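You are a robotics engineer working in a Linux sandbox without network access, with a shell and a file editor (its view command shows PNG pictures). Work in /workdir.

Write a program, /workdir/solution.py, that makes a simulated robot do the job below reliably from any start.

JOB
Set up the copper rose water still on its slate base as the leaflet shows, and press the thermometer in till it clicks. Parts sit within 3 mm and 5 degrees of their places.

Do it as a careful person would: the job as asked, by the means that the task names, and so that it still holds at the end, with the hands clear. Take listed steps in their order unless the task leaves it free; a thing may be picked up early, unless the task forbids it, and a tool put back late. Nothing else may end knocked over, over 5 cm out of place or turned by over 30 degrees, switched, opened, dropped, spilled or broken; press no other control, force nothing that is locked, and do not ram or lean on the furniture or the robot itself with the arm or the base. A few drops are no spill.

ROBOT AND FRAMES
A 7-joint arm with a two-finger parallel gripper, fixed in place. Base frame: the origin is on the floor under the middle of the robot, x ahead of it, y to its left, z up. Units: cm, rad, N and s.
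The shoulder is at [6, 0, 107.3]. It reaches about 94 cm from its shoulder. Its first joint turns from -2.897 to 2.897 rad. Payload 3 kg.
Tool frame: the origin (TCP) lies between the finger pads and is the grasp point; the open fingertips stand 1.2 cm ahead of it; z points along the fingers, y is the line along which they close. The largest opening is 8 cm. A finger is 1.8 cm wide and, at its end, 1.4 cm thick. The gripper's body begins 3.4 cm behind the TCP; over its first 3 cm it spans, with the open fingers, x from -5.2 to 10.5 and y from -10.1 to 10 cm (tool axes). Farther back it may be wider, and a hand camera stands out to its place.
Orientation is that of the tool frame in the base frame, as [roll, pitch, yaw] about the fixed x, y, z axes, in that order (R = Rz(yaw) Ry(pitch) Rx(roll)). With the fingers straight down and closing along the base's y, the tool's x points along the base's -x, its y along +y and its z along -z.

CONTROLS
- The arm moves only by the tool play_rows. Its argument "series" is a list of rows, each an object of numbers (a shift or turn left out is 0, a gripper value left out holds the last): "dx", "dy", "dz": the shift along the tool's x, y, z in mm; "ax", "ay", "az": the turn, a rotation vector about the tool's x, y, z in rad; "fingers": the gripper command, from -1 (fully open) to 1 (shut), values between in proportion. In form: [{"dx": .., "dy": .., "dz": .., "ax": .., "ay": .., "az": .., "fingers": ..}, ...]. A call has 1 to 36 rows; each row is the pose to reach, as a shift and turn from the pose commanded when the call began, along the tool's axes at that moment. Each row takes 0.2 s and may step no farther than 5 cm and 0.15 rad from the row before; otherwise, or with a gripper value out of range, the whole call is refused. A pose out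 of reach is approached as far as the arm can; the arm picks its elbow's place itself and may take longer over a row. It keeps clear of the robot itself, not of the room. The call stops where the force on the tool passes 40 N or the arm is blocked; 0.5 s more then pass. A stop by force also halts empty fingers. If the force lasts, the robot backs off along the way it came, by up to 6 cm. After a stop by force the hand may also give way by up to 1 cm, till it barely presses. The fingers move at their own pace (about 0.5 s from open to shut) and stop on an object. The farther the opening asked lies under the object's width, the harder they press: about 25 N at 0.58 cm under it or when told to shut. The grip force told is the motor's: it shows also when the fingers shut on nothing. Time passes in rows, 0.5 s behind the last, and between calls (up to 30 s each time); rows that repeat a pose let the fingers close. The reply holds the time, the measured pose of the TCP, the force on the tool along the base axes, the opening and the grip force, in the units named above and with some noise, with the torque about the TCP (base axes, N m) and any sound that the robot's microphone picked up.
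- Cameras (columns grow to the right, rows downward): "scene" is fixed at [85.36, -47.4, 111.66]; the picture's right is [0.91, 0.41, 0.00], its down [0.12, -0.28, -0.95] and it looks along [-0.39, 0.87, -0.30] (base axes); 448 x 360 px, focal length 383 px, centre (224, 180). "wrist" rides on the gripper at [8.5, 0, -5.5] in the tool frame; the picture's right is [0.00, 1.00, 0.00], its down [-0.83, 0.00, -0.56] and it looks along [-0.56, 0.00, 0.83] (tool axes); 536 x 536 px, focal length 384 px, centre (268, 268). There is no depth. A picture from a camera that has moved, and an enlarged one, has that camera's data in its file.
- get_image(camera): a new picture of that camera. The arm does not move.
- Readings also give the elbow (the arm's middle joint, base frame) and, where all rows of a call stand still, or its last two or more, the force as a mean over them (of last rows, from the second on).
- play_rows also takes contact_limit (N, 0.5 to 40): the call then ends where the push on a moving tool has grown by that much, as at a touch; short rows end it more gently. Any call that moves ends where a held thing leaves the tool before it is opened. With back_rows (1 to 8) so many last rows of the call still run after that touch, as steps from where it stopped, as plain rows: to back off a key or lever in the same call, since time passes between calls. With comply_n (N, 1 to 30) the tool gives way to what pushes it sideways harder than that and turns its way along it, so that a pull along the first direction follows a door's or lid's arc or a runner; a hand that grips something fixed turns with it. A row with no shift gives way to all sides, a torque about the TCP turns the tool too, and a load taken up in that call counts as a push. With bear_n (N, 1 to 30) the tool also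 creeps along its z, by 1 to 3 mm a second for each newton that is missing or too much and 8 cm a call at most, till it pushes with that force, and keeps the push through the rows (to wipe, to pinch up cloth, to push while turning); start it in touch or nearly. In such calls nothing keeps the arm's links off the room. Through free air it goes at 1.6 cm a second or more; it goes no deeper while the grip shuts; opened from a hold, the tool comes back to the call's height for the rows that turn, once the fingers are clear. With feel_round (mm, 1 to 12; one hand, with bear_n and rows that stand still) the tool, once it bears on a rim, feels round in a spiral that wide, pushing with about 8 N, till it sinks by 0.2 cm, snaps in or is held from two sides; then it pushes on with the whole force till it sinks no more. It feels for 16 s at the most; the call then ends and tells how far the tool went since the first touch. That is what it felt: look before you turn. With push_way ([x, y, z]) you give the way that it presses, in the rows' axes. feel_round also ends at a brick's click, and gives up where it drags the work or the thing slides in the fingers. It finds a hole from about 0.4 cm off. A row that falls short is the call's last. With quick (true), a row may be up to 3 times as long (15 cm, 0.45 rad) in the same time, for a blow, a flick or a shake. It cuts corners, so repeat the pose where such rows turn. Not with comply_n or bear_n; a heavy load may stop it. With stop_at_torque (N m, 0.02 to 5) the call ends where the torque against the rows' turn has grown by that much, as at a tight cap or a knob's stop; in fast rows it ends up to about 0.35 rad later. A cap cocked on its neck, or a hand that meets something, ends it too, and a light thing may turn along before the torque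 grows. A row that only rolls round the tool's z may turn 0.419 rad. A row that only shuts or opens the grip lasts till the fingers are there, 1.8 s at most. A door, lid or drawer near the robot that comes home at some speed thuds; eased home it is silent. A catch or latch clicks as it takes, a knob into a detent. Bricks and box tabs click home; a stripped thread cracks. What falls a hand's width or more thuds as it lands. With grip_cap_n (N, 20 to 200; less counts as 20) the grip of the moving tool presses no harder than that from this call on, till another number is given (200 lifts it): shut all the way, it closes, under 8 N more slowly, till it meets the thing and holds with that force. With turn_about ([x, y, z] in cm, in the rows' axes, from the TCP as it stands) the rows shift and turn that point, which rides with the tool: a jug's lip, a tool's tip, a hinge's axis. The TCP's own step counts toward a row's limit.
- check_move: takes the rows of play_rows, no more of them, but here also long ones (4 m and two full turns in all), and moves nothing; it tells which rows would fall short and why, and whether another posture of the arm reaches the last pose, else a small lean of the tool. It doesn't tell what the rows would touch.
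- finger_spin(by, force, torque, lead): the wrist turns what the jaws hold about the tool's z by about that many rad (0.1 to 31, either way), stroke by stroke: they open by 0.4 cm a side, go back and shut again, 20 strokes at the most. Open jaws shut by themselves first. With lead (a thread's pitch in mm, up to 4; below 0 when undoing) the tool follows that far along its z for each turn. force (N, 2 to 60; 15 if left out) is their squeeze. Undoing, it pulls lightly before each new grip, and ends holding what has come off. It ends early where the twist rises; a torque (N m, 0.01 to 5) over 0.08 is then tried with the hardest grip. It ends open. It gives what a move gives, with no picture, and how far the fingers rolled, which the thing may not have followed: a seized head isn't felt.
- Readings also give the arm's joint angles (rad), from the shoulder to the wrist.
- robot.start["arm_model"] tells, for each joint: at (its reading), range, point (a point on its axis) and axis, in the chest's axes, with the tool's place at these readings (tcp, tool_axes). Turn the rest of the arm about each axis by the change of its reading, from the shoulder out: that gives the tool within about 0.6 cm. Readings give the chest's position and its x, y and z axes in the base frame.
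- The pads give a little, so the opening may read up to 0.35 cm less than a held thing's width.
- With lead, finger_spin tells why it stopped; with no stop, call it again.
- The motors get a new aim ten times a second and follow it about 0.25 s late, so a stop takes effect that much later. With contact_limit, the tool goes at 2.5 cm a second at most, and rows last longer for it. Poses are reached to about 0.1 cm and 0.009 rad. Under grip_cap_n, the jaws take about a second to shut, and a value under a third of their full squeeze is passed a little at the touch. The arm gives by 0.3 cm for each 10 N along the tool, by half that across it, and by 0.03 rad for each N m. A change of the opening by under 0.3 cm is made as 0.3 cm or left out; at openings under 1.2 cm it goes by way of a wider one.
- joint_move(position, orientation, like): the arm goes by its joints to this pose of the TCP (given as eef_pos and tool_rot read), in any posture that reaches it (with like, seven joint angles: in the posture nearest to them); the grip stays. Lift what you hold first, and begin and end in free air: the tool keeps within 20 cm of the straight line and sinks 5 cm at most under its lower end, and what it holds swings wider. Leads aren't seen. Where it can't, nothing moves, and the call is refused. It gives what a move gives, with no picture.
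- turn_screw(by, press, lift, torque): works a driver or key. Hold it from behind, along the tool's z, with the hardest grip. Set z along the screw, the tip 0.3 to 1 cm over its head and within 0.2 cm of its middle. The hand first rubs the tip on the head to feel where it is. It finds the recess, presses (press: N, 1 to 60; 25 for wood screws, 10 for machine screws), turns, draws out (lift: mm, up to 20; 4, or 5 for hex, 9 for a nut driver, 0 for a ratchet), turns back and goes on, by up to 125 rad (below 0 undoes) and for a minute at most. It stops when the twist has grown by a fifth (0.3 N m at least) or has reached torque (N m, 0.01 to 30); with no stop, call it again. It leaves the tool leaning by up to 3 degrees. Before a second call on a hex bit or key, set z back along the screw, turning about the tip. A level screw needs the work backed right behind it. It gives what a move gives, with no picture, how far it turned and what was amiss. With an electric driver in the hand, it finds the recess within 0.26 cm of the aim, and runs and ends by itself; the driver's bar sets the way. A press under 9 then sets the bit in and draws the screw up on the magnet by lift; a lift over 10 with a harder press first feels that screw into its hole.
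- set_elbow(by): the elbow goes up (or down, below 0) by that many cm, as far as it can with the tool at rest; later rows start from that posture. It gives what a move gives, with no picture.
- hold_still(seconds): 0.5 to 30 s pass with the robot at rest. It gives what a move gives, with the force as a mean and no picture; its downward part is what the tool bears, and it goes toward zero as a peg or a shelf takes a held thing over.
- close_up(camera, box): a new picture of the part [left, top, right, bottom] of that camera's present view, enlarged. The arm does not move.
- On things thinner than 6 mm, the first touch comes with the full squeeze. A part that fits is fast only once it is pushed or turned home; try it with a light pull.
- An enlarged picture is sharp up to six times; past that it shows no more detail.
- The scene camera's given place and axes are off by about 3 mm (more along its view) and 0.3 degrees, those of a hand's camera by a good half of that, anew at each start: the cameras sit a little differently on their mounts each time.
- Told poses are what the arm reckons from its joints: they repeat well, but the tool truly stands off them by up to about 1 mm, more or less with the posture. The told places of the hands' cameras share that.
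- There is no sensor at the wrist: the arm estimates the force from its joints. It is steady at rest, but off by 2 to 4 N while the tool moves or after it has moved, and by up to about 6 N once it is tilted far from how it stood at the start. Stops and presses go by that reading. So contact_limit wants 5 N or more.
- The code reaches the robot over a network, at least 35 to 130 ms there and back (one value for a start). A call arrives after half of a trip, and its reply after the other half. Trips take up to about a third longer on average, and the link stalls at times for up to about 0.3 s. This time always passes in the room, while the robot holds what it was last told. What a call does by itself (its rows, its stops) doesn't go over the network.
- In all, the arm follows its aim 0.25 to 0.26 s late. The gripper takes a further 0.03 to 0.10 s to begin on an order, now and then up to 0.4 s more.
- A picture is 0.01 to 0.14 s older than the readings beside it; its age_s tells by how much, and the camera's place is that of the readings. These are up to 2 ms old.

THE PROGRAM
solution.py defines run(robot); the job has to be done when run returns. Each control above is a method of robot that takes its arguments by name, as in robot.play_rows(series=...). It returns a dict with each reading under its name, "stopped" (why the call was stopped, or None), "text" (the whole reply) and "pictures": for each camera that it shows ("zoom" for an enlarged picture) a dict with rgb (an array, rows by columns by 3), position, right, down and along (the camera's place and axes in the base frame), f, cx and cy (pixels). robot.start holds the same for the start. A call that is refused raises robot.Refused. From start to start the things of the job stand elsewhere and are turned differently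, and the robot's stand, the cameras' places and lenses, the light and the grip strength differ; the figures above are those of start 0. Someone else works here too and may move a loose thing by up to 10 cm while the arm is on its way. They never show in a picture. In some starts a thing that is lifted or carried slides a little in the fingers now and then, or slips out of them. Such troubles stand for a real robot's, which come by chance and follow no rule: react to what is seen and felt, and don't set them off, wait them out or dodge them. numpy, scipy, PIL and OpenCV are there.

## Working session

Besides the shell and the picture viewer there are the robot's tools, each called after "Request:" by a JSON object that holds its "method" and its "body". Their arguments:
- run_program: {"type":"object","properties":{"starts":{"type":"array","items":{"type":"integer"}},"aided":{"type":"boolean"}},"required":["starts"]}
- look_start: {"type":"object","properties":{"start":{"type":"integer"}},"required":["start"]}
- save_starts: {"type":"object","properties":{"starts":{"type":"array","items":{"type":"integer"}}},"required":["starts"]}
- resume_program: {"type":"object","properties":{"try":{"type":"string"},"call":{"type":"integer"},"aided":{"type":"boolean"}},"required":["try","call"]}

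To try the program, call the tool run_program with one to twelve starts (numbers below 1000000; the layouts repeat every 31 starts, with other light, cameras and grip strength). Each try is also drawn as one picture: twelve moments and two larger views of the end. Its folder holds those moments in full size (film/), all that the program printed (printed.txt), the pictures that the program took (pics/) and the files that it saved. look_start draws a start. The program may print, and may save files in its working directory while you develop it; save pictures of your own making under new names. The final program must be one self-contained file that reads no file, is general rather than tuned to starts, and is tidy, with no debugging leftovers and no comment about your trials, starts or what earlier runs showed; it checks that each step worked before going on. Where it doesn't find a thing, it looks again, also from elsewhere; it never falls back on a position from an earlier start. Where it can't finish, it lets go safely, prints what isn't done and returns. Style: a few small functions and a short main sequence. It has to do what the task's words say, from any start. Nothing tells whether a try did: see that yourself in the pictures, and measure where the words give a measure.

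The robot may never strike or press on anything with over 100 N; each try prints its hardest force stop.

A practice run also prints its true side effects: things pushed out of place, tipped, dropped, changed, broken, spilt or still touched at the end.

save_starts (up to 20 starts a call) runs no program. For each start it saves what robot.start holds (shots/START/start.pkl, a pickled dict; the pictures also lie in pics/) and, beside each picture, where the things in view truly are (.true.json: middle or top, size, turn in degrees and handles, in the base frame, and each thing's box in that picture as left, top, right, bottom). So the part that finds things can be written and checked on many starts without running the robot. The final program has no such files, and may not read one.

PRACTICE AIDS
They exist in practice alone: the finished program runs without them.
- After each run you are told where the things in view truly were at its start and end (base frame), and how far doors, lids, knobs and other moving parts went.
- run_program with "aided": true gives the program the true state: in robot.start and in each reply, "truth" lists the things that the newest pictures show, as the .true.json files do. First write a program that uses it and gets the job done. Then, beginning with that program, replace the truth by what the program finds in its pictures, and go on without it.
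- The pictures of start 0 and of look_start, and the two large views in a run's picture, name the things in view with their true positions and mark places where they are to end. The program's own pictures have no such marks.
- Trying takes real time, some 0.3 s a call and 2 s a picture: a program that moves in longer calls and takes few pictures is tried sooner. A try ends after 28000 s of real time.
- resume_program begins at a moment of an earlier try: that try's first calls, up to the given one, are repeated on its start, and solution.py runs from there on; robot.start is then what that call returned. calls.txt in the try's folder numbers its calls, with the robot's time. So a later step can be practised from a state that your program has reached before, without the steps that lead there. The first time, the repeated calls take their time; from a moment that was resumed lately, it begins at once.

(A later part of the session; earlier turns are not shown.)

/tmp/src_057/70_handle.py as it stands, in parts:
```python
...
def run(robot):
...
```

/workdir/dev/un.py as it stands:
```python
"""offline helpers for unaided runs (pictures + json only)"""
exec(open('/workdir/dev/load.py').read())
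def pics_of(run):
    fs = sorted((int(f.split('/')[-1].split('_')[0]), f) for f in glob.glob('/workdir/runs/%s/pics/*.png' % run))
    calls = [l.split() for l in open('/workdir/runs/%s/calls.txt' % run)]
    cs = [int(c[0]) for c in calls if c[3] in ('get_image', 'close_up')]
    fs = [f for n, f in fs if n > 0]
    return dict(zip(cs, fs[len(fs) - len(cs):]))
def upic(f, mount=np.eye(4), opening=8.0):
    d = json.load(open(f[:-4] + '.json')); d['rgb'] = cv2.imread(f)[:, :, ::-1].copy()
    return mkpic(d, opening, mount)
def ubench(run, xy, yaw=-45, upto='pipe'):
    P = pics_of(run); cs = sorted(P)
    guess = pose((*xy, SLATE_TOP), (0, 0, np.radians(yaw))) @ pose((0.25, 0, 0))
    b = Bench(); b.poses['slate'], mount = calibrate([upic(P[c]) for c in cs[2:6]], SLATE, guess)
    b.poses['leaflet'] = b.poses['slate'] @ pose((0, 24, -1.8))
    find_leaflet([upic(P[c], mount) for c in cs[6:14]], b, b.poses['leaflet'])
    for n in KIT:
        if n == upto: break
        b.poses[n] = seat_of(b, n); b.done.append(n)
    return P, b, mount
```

View /workdir/pics/m.png

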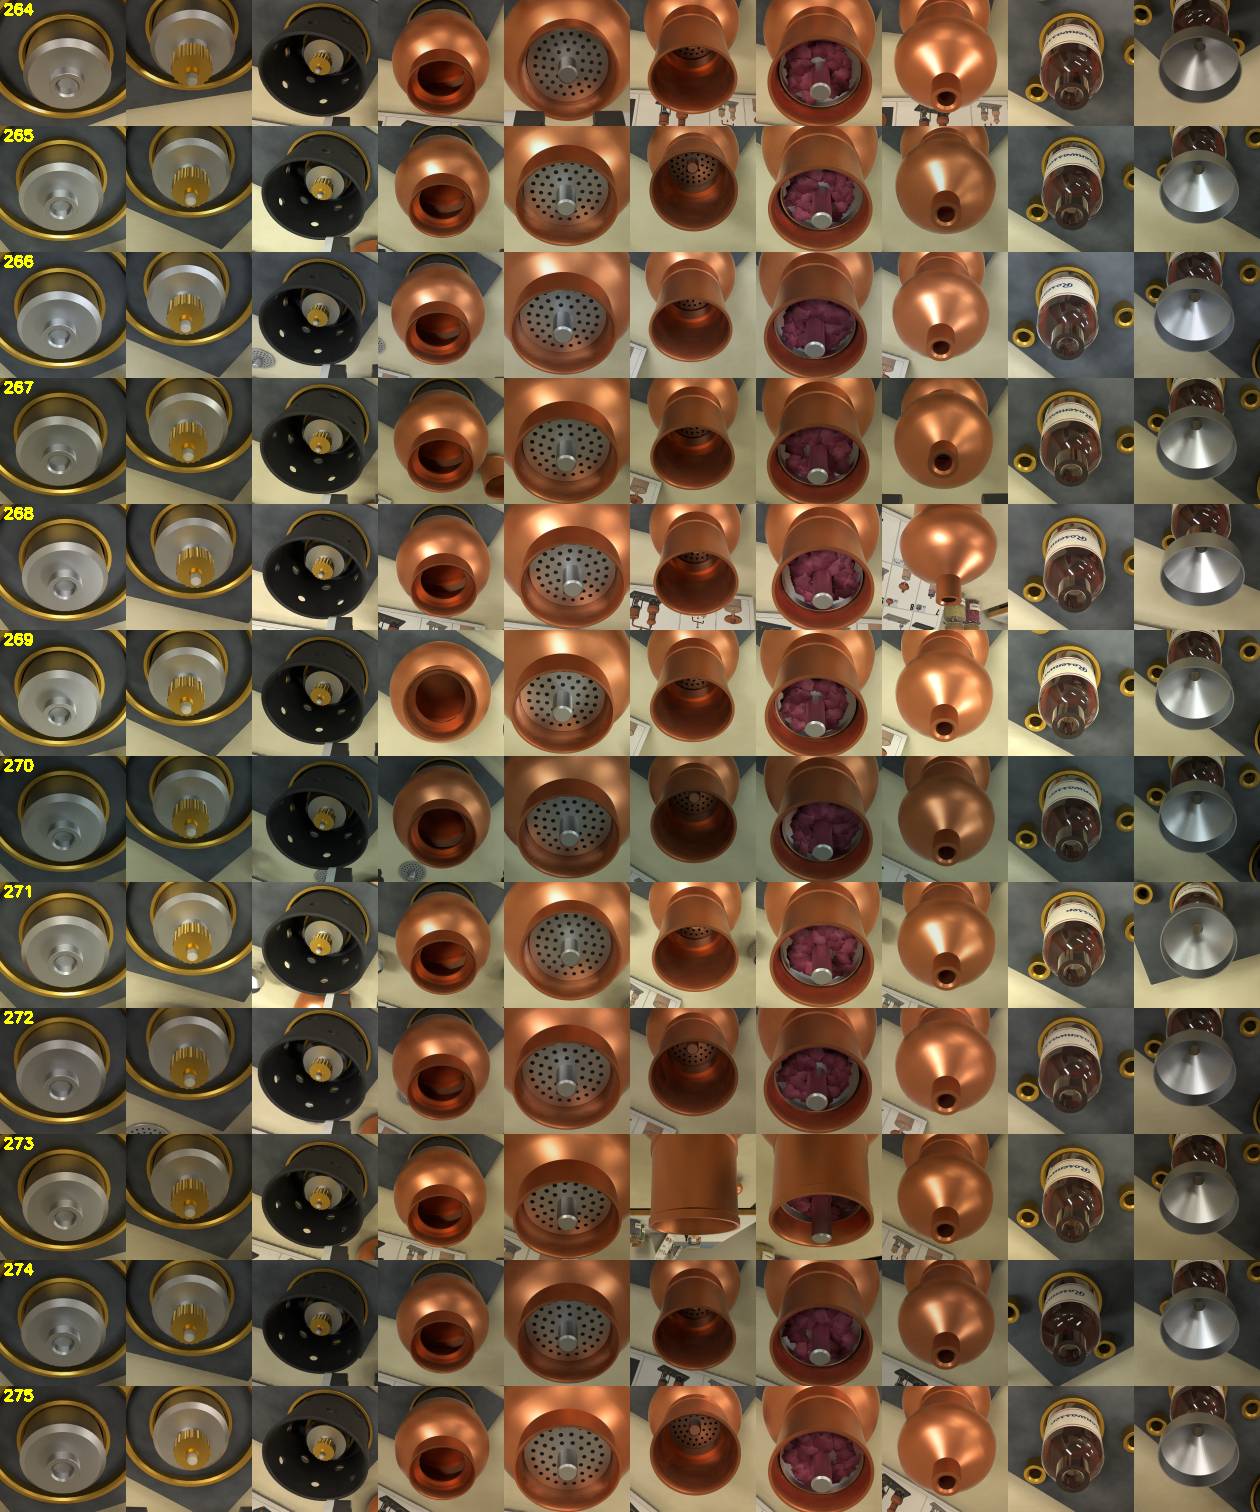

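View /workdir/runs/057_start267/film.png

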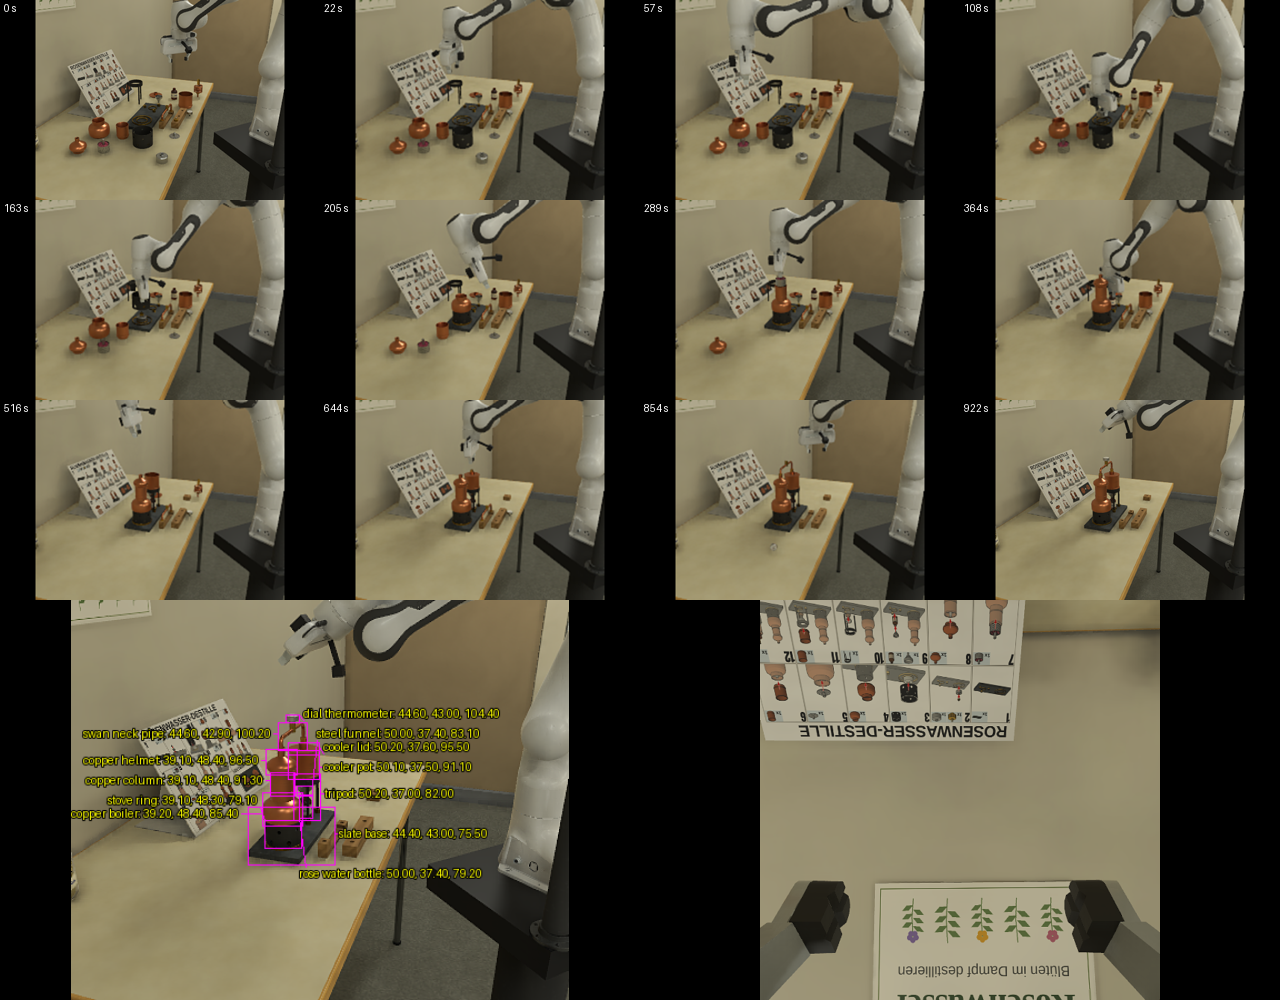

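```bash
cd /workdir && cat dev/pl.py dev/mont.py && python3 dev/pl.py 057_start267 330 471 | cut -c1-3000; ls runs/057_start267/pics | grep png | wc -l
```

```text
"""pl.py run a b: calls a..b with the picture numbers and camera places"""
exec(open('/workdir/dev/un.py').read())
import sys
P = pics_of(sys.argv[1]); a, b = map(int, sys.argv[2:4]); prev = 0
for l in open('/workdir/runs/%s/calls.txt' % sys.argv[1]):
    c = l.split(); n = int(c[0]); t = float(c[1])
    if a <= n <= b:
        if n in P:
            d = json.load(open(P[n][:-4] + '.json')); print(n, c[3], P[n].split('/')[-1], np.round(d['position'], 1), np.round(d['along'], 2))
        else: print(n, c[3], '%.1f' % t, '(%.1f)' % (t - prev))
    prev = t
"""mont.py run a b [ncols] [size]: montage of the program's pictures number a..b"""
import sys, glob, cv2, numpy as np
d = 'runs/' + sys.argv[1]; a, b = int(sys.argv[2]), int(sys.argv[3]); nc = int(sys.argv[4]) if len(sys.argv) > 4 else 5; s = int(sys.argv[5]) if len(sys.argv) > 5 else 260
fs = sorted((int(f.split('/')[-1].split('_')[0]), f) for f in glob.glob(d + '/pics/*.png'))
ims = []
for n, f in fs:
    if a <= n <= b:
        im = cv2.resize(cv2.imread(f), (s, s), interpolation=cv2.INTER_AREA); cv2.putText(im, str(n), (3, 16), 0, .55, (0, 255, 255), 2); ims.append(im)
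ims += [0 * ims[0]] * (-len(ims) % nc)
cv2.imwrite('pics/m.png', np.vstack([np.hstack(ims[i:i + nc]) for i in range(0, len(ims), nc)])); print(len(ims))
330 play_rows 622.8 (1.4)
331 play_rows 624.8 (2.0)
332 play_rows 625.7 (0.9)
333 play_rows 627.8 (2.1)
334 play_rows 629.0 (1.2)
335 close_up 378_zoom.png [64.5 19.1 89.7] [ 0.35  0.45 -0.82]
336 play_rows 633.0 (4.0)
337 close_up 380_zoom.png [ 45.   30.7 107.9] [ 0.35  0.45 -0.82]
338 play_rows 635.5 (2.4)
339 play_rows 637.6 (2.1)
340 play_rows 640.8 (3.2)
341 play_rows 641.7 (0.9)
342 play_rows 643.7 (2.0)
343 close_up 387_zoom.png [ 45.   30.6 108.1] [ 0.34  0.45 -0.82]
344 play_rows 645.8 (2.1)
345 get_image 389_wrist.png [ 36.4  35.  113. ] [ 0.09  0.11 -0.99]
346 play_rows 650.5 (4.7)
347 close_up 391_zoom.png [31.4 29.2 93.8] [ 0.37  0.43 -0.83]
348 play_rows 652.1 (1.5)
349 play_rows 653.8 (1.7)
350 play_rows 654.8 (1.0)
351 play_rows 656.7 (1.9)
352 play_rows 658.1 (1.4)
353 close_up 397_zoom.png [31.4 29.2 95.9] [ 0.37  0.42 -0.83]
354 play_rows 662.1 (4.0)
355 close_up 399_zoom.png [ 39.1  36.5 113.4] [ 0.36  0.43 -0.83]
356 play_rows 665.1 (2.9)
357 play_rows 668.0 (2.9)
358 play_rows 668.8 (0.8)
359 play_rows 670.7 (1.9)
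360 close_up 404_zoom.png [ 39.2  36.4 115.6] [ 0.37  0.42 -0.83]
361 play_rows 676.3 (5.5)
362 get_image 406_wrist.png [ 35.4  21.9 109.7] [ 0.12  0.09 -0.99]
363 play_rows 681.5 (5.1)
364 close_up 409_zoom.png [30.9 15.9 87.7] [ 0.35  0.44 -0.83]
365 play_rows 682.5 (1.0)
366 play_rows 684.5 (2.0)
367 play_rows 687.5 (3.0)
368 get_image 413_wrist.png [ 35.2  22.6 112.3] [ 0.14 -0.01 -0.99]
369 play_rows 691.1 (3.6)
370 get_image 415_wrist.png [ 36.   21.5 112.2] [ 0.03  0.14 -0.99]
371 play_rows 696.5 (5.3)
372 set_elbow 697.6 (1.1)
373 get_image 418_wrist.png [ 25.5  24.6 101. ] [ 0.48 -0.3  -0.83]
374 play_rows 701.0 (3.4)
375 get_image 420_wrist.png [ 35.7  17.1 104.2] [ 0.12  0.08 -0.99]
376 play_rows 703.0 (2.0)
377 get_image 422_wrist.png [ 25.8  10.  101. ] [ 0.46  0.33 -0.83]
378 play_rows 706.5 (3.4)
379 get_image 424_wrist.png [ 39.6   5.  101. ] [-0.14  0.54 -0.83]
380 play_rows 711.7 (5.2)
381 get_image 426_wrist.png [ 36.   43.8 126.1] [ 0.17  0.24 -0.95]
382 play_rows 713.6 (1.8)
383 get_image 428_wrist.png [ 41.1  38.8 130.4] [ 0.19  0.22 -0.96]
384 play_rows 720.6 (7.0)
385 get_image 431_wrist.png [ 35.4  16.9 109.5] [ 0.13  0.07 -0.99]
386 play_rows 738.0 (17.3)
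387 close_up 433_zoom.png [35.2 17.7 91.7] [-0.21  0.16 -0.96]
388 play_rows 739.5 (1.5)
389 play_rows 741.5 (2.0)
390 play_rows 742.9 (1.4)
391 play_rows 744.9 (2.0)
392 play_rows 746.2 (1.3)
393 close_up 439_zoom.png [35.3 18.  93.7] [-0.22  0.12 -0.97]
394 play_rows 753.6 (7.4)
395 play_rows 758.7 (5.1)
396 close_up 443_zoom.png [28.3 54.5 80.6] [-0.75  0.45 -0.48]
397 play_rows 761.0 (2.2)
398 play_rows 763.8 (2.8)
399 play_rows 764.7 (0.9)
400 play_rows 766.7 (2.0)
401 play_rows 771.7 (5.0)
402 get_image 449_wrist.png [ 18.4  59.2 112.2] [ 0.11  0.09 -0.99]
403 play_rows 775.3 (3.6)
404 get_image 451_wrist.png [ 19.8  58.9 112.2] [-0.07  0.13 -0.99]
405 play_rows 780.5 (5.1)
406 get_image 453_wrist.png [  6.9  57.4 101. ] [ 0.55  0.14 -0.83]
407 play_rows 783.9 (3.4)
408 get_image 455_wrist.png [ 19.5  59.9 104.1] [ 0.02  0.14 -0.99]
409 play_rows 786.0 (2.0)
410 get_image 457_wrist.png [ 18.   47.8 101. ] [ 0.07  0.56 -0.83]
411 play_rows 789.4 (3.4)
412 get_image 459_wrist.png [ 31.   54.6 101. ] [-0.49  0.26 -0.83]
413 play_rows 796.1 (6.5)
414 get_image 461_wrist.png [  6.6  56.5 101. ] [ 0.55  0.14 -0.83]
415 play_rows 799.5 (3.4)
416 get_image 464_wrist.png [ 19.1  59.1 104.2] [ 0.02  0.14 -0.99]
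417 play_rows 801.5 (1.9)
418 get_image 466_wrist.png [ 17.7  46.9 101. ] [ 0.07  0.56 -0.83]
419 play_rows 805.0 (3.4)
420 get_image 468_wrist.png [ 30.7  53.8 101. ] [-0.5   0.26 -0.83]
421 play_rows 811.8 (6.8)
422 get_image 470_wrist.png [  7.1  57.  101. ] [ 0.54  0.14 -0.83]
423 play_rows 815.2 (3.4)
424 get_image 472_wrist.png [ 19.6  59.4 104.2] [ 0.01  0.15 -0.99]
425 play_rows 817.3 (2.0)
426 get_image 474_wrist.png [ 18.   47.4 101. ] [ 0.07  0.56 -0.83]
427 play_rows 820.7 (3.4)
428 get_image 476_wrist.png [ 31.1  54.2 100.9] [-0.49  0.27 -0.83]
429 play_rows 827.1 (6.3)
430 play_rows 828.6 (1.5)
431 get_image 479_wrist.png [ 32.1  46.4 130. ] [ 0.54 -0.14 -0.83]
432 play_rows 832.0 (3.3)
433 get_image 481_wrist.png [ 41.7  39.  132.7] [ 0.17  0.24 -0.96]
434 play_rows 833.9 (1.8)
435 get_image 483_wrist.png [ 37.   32.5 130. ] [ 0.33  0.45 -0.83]
436 play_rows 837.3 (3.4)
437 get_image 485_wrist.png [ 51.7  32.  130. ] [-0.3   0.47 -0.83]
438 play_rows 854.0 (16.6)
439 play_rows 856.4 (2.4)
440 get_image 489_wrist.png [ 47.3  21.8 102.9] [ 0.37 -0.42 -0.83]
441 play_rows 859.8 (3.4)
442 get_image 491_wrist.png [ 55.   11.8 106. ] [ 0.14  0.04 -0.99]
443 play_rows 861.9 (2.0)
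444 get_image 493_wrist.png [ 43.5   7.7 102.9] [ 0.53  0.18 -0.83]
445 play_rows 865.3 (3.4)
446 get_image 495_wrist.png [ 55.4  -1.  102.9] [ 0.02  0.56 -0.83]
447 play_rows 880.9 (15.6)
448 get_image 497_wrist.png [ 19.6  59.4 109.6] [ 0.03  0.14 -0.99]
449 play_rows 886.9 (6.0)
450 close_up 499_zoom.png [21.8 59.2 91.3] [ 0.09 -0.05 -0.99]
451 play_rows 888.4 (1.5)
452 play_rows 890.2 (1.8)
453 play_rows 891.5 (1.3)
454 play_rows 893.5 (2.0)
455 play_rows 894.8 (1.3)
456 close_up 505_zoom.png [21.9 59.2 93.5] [ 0.09 -0.05 -0.99]
457 play_rows 901.1 (6.2)
458 close_up 508_zoom.png [ 37.4  36.  105.9] [ 0.72  0.68 -0.11]
459 play_rows 902.3 (1.1)
460 play_rows 903.9 (1.6)
461 play_rows 905.6 (1.7)
462 play_rows 909.9 (4.3)
463 play_rows 910.8 (0.9)
464 play_rows 913.0 (2.2)
465 play_rows 915.1 (2.1)
466 play_rows 916.1 (1.0)
467 play_rows 917.0 (0.9)
468 play_rows 918.4 (1.4)
469 play_rows 920.3 (1.9)
470 close_up 520_zoom.png [ 37.4  35.9 108.5] [ 0.72  0.69 -0.12]
471 play_rows 921.8 (1.4)
153
```

```bash
cd /workdir && python3 dev/pl.py 057_start266 75 135 | cut -c1-2000
```

```text
75 play_rows 167.1 (1.2)
76 close_up 092_zoom.png [49.3 25.  93.4] [ 0.41  0.38 -0.83]
77 play_rows 170.9 (3.6)
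78 close_up 095_zoom.png [47.3 11.4 94.7] [ 0.49  0.26 -0.83]
79 play_rows 173.9 (2.8)
80 play_rows 177.4 (3.5)
81 play_rows 180.6 (3.2)
82 play_rows 181.6 (1.0)
83 play_rows 183.7 (2.1)
84 close_up 102_zoom.png [47.2 11.2 93.1] [ 0.5   0.27 -0.83]
85 play_rows 186.8 (3.0)
86 get_image 105_wrist.png [ 62.6  23.9 110.4] [ 0.4   0.16 -0.9 ]
87 play_rows 191.9 (4.9)
88 close_up 107_zoom.png [66.2 22.9 92.6] [ 0.44  0.34 -0.83]
89 play_rows 193.8 (1.5)
90 play_rows 195.3 (1.5)
91 play_rows 196.3 (1.0)
92 play_rows 198.7 (2.4)
93 play_rows 201.8 (3.1)
94 get_image 114_wrist.png [ 66.6  30.1 111.6] [ 0.27 -0.09 -0.96]
95 play_rows 205.6 (3.7)
96 get_image 116_wrist.png [ 69.9  22.  111.6] [ 0.13  0.26 -0.96]
97 play_rows 211.2 (5.4)
98 get_image 119_wrist.png [ 61.1  42.  100.9] [ 0.46 -0.33 -0.83]
99 play_rows 214.8 (3.5)
100 get_image 121_wrist.png [ 64.1  29.6 102.6] [ 0.36  0.24 -0.9 ]
101 play_rows 216.7 (1.7)
102 get_image 123_wrist.png [ 60.9  27.3 100.9] [ 0.47  0.31 -0.83]
103 play_rows 220.3 (3.5)
104 get_image 125_wrist.png [ 74.5  21.9 101. ] [-0.12  0.55 -0.83]
105 play_rows 230.7 (10.3)
106 get_image 128_wrist.png [ 55.9  11.5 109.2] [ 0.14  0.03 -0.99]
107 play_rows 233.6 (2.7)
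108 get_image 130_wrist.png [ 61.9  29.3 110.3] [ 0.38  0.2  -0.9 ]
109 play_rows 238.7 (4.9)
110 close_up 132_zoom.png [65.4 28.7 92.6] [ 0.41  0.38 -0.83]
111 play_rows 240.3 (1.5)
112 play_rows 242.4 (2.1)
113 play_rows 243.6 (1.2)
114 play_rows 245.7 (2.1)
115 play_rows 246.9 (1.2)
116 close_up 139_zoom.png [65.5 28.7 94.6] [ 0.41  0.38 -0.83]
117 play_rows 251.5 (4.4)
118 close_up 141_zoom.png [49.   7.6 97.3] [ 0.5   0.26 -0.82]
119 play_rows 254.5 (2.8)
120 play_rows 256.7 (2.2)
121 play_rows 257.8 (1.1)
122 play_rows 259.8 (2.0)
123 close_up 147_zoom.png [ 49.2   7.6 100.1] [ 0.5   0.26 -0.83]
124 play_rows 262.6 (2.6)
125 get_image 149_wrist.png [ 67.8   5.2 108.4] [ 0.29  0.03 -0.96]
126 play_rows 270.6 (7.9)
127 close_up 152_zoom.png [66.9  0.9 87.1] [ 0.46  0.32 -0.83]
128 play_rows 272.2 (1.5)
129 play_rows 274.1 (1.9)
130 play_rows 275.1 (1.0)
131 play_rows 277.1 (2.0)
132 play_rows 278.6 (1.5)
133 close_up 158_zoom.png [67.1  0.8 89.2] [ 0.45  0.32 -0.83]
134 play_rows 282.0 (3.3)
135 close_up 160_zoom.png [49.8  6.9 98.9] [ 0.46  0.32 -0.83]
```

```bash
cd /workdir && python3 - <<'P'
import cv2, numpy as np, glob
def row(run, ns, s=230):
    ims=[]
    for n in ns:
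        f=glob.glob('runs/%s/pics/%03d_*.png'%(run,n))[0]
        im=cv2.resize(cv2.imread(f),(s,s),interpolation=cv2.INTER_AREA); cv2.putText(im,'%s:%d'%(run[-3:],n),(3,16),0,.55,(0,255,255),2); ims.append(im)
    return np.hstack(ims)
cs=sorted(int(f.split('/')[-1][:3]) for f in glob.glob('runs/057_start267/pics/*zoom.png')); print(cs[-20:])
k=cs.index(378)
cv2.imwrite('pics/m.png', np.vstack([row('057_start267',[cs[k-3],cs[k-2],387,406,409,420]),row('057_start267',[433,439,443,455,508,520]),row('057_start266',[105,107,114,121,130,132])]))
P
```

```text
[353, 359, 361, 368, 372, 378, 380, 387, 391, 397, 399, 404, 409, 433, 439, 443, 499, 505, 508, 520]
```

View /workdir/pics/m.png

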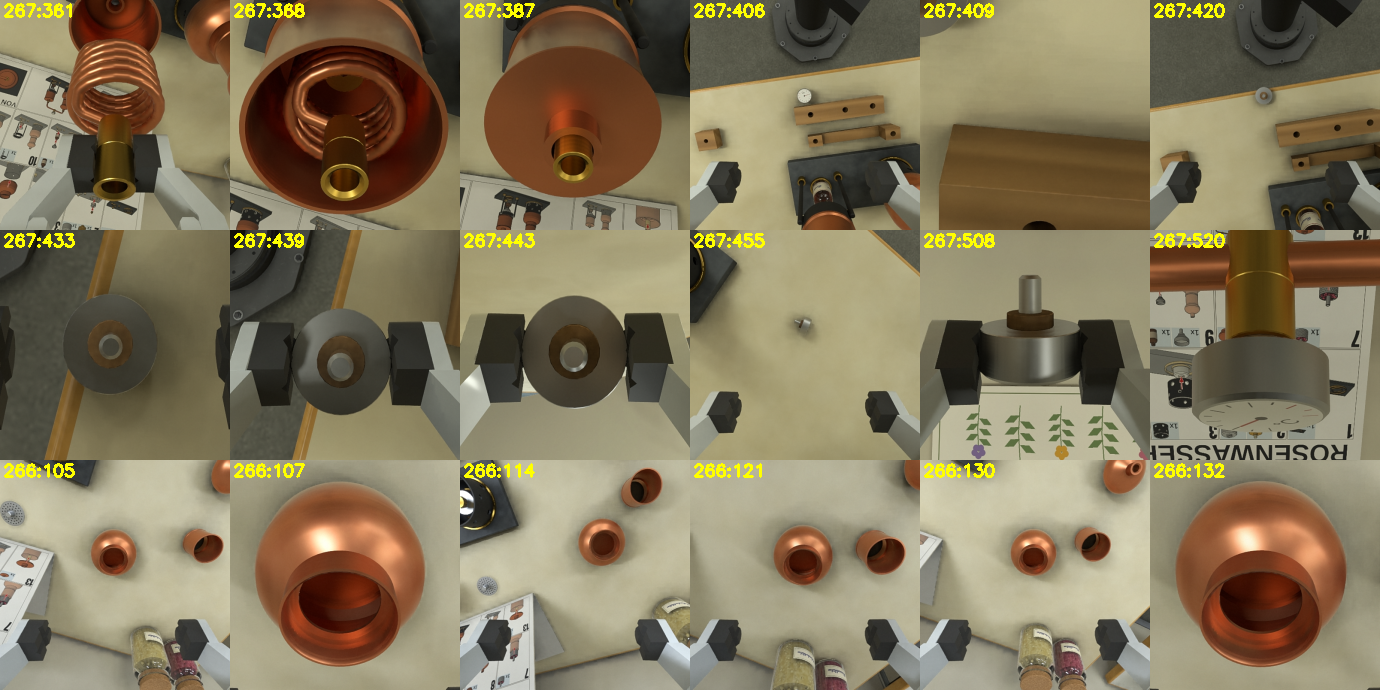

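```bash
cd /workdir && ls shots | tr '\n' ' '; python3 - <<'P'
import json, glob, numpy as np
END = {
264: dict(ring=(51.9,-3.5),boiler=(51.9,-3.5),column=(51.9,-3.5),helmet=(52.0,-3.5),bottle=(51.8,-19.0),funnel=(51.8,-19.0),pot=(51.9,-19.1),coil=(51.9,-19.1),lid=(51.9,-19.1),pipe=(51.9,-11.3),th=(51.9,-11.3),slate=(51.8,-11.0,-90)),
265: dict(ring=(35.6,51.8),boiler=(35.6,51.8),column=(35.6,51.7),helmet=(35.6,51.8),funnel=(46.6,40.8),pot=(46.6,40.9),coil=(46.6,41.0),lid=(46.6,41.0),pipe=(41.1,46.4),th=(41.1,46.4),slate=(40.9,46.5,-45)),
266: dict(ring=(56.8,11.5),boiler=(56.8,11.5),column=(56.8,11.5),helmet=(56.8,11.5),bottle=(56.8,-4.0),funnel=(56.8,-4.0),pot=(56.8,-4.0),coil=(56.8,-3.9),lid=(56.8,-4.0),pipe=(56.8,3.8),th=(56.8,3.8),slate=(56.8,4.0,-90)),
267: dict(ring=(39.1,48.3),boiler=(39.2,48.4),column=(39.1,48.4),helmet=(39.1,48.4),bottle=(50.0,37.4),funnel=(50.0,37.4),pot=(50.1,37.5),lid=(50.2,37.6),pipe=(44.6,42.9),th=(44.6,43.0),slate=(44.4,43.0,-45)),
268: dict(ring=(42.6,44.8),boiler=(42.7,44.8),column=(42.7,44.7),helmet=(42.6,44.7),bottle=(53.6,33.9),funnel=(53.7,33.8),pot=(53.7,33.9),coil=(53.7,33.9),lid=(53.7,33.9),pipe=(48.2,39.3),th=(48.2,39.3),slate=(47.9,39.5,-45)),
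269: dict(ring=(35.5,51.8),boiler=(35.5,51.9),column=(35.6,51.9),helmet=(35.7,51.9),bottle=(46.6,40.9),funnel=(46.5,40.9),pot=(46.6,40.9),coil=(46.6,41.0),lid=(46.6,41.0),pipe=(41.1,46.4),th=(41.1,46.4),slate=(40.9,46.5,-45)),
270: dict(ring=(32.0,55.4),boiler=(32.0,55.4),column=(32.0,55.4),helmet=(32.0,55.4),bottle=(42.9,44.4),funnel=(43.0,44.3),pot=(42.9,44.4),coil=(43.0,44.5),lid=(42.9,44.4),pipe=(37.5,49.9),th=(37.5,49.9),slate=(37.3,50.1,-45)),
271: dict(ring=(39.1,41.3),boiler=(39.2,41.3),column=(39.2,41.3),helmet=(39.3,41.3),bottle=(50.1,30.3),funnel=(50.1,30.3),pot=(50.1,30.3),coil=(50.2,30.2),lid=(50.2,30.2),pipe=(44.7,35.7),th=(44.7,35.7),slate=(44.4,35.9,-45)),
272: dict(ring=(35.6,51.8),boiler=(35.6,51.9),column=(35.6,51.8),helmet=(35.6,51.9),bottle=(46.6,40.9),funnel=(46.6,40.9),pot=(46.6,40.9),coil=(46.6,40.9),lid=(46.6,41.0),pipe=(41.0,46.3),th=(41.0,46.3),slate=(40.9,46.5,-45)),
273: dict(ring=(61.8,11.5),boiler=(61.7,11.5),column=(61.7,11.5),helmet=(61.8,11.5),bottle=(61.8,-3.9),funnel=(61.8,-4.0),pot=(61.8,-4.0),coil=(61.9,-4.0),lid=(61.9,-4.0),pipe=(61.8,3.7),th=(61.8,3.7),slate=(61.8,4.0,-90)),
274: dict(ring=(39.0,41.1),boiler=(39.1,41.2),column=(39.1,41.2),helmet=(39.1,41.2),bottle=(50.1,30.4),funnel=(50.1,30.3),pot=(50.1,30.3),coil=(50.1,30.3),lid=(50.2,30.4),pipe=(44.6,35.7),th=(44.6,35.7),slate=(44.4,35.9,-45)),
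275: dict(ring=(32.0,48.3),boiler=(32.0,48.4),column=(32.0,48.3),helmet=(32.0,48.3),bottle=(43.0,37.3),funnel=(42.9,37.4),pot=(43.0,37.5),coil=(43.1,37.5),lid=(43.1,37.5),pipe=(37.5,42.9),th=(37.5,42.9),slate=(37.3,43.0,-45))}
def slate(layout):
    for f in glob.glob('shots/%d/**/*.true.json' % layout, recursive=True):
        d = json.load(open(f)); d = d if isinstance(d, list) else next(v for v in d.values() if isinstance(v, list))
        for x in d:
            if x['name'] == 'slate base': return x['centre'][:2], x['yaw']
print()
for s, e in END.items():
    c, yaw = slate(s % 31) or (e['slate'][:2], e['slate'][2]); u = np.array([np.cos(np.radians(yaw)), np.sin(np.radians(yaw))])
    off = {k: 10 * np.linalg.norm(np.array(v) - c - u * (-7.5 if k in ('ring','boiler','column','helmet') else .25 if k in ('pipe','th') else 8)) for k, v in e.items() if k != 'slate'}
    k = max(off, key=off.get); print(s, c, yaw, 'worst', k, '%.1f mm' % off[k])
P
```

```text
0 1 10 11 12 13 14 15 16 17 18 19 2 20 21 22 23 24 25 26 27 28 29 3 30 31 32 33 4 5 6 7 8 9 
264 (51.8, -11.0) -90 worst helmet 2.0 mm
265 (40.9, 46.5) -45 worst coil 1.6 mm
266 (56.8, 4.0) -90 worst coil 1.0 mm
267 (44.4, 43.0) -45 worst lid 2.9 mm
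268 (47.9, 39.5) -45 worst pot 1.5 mm
269 (40.9, 46.5) -45 worst coil 1.6 mm
270 (37.3, 50.1) -45 worst funnel 1.5 mm
271 (44.4, 35.9) -45 worst helmet 2.3 mm
272 (40.9, 46.5) -45 worst lid 1.6 mm
273 (61.8, 4.0) -90 worst coil 1.0 mm
274 (44.4, 35.9) -45 worst lid 2.1 mm
275 (37.3, 43.0) -45 worst coil 2.1 mm
```

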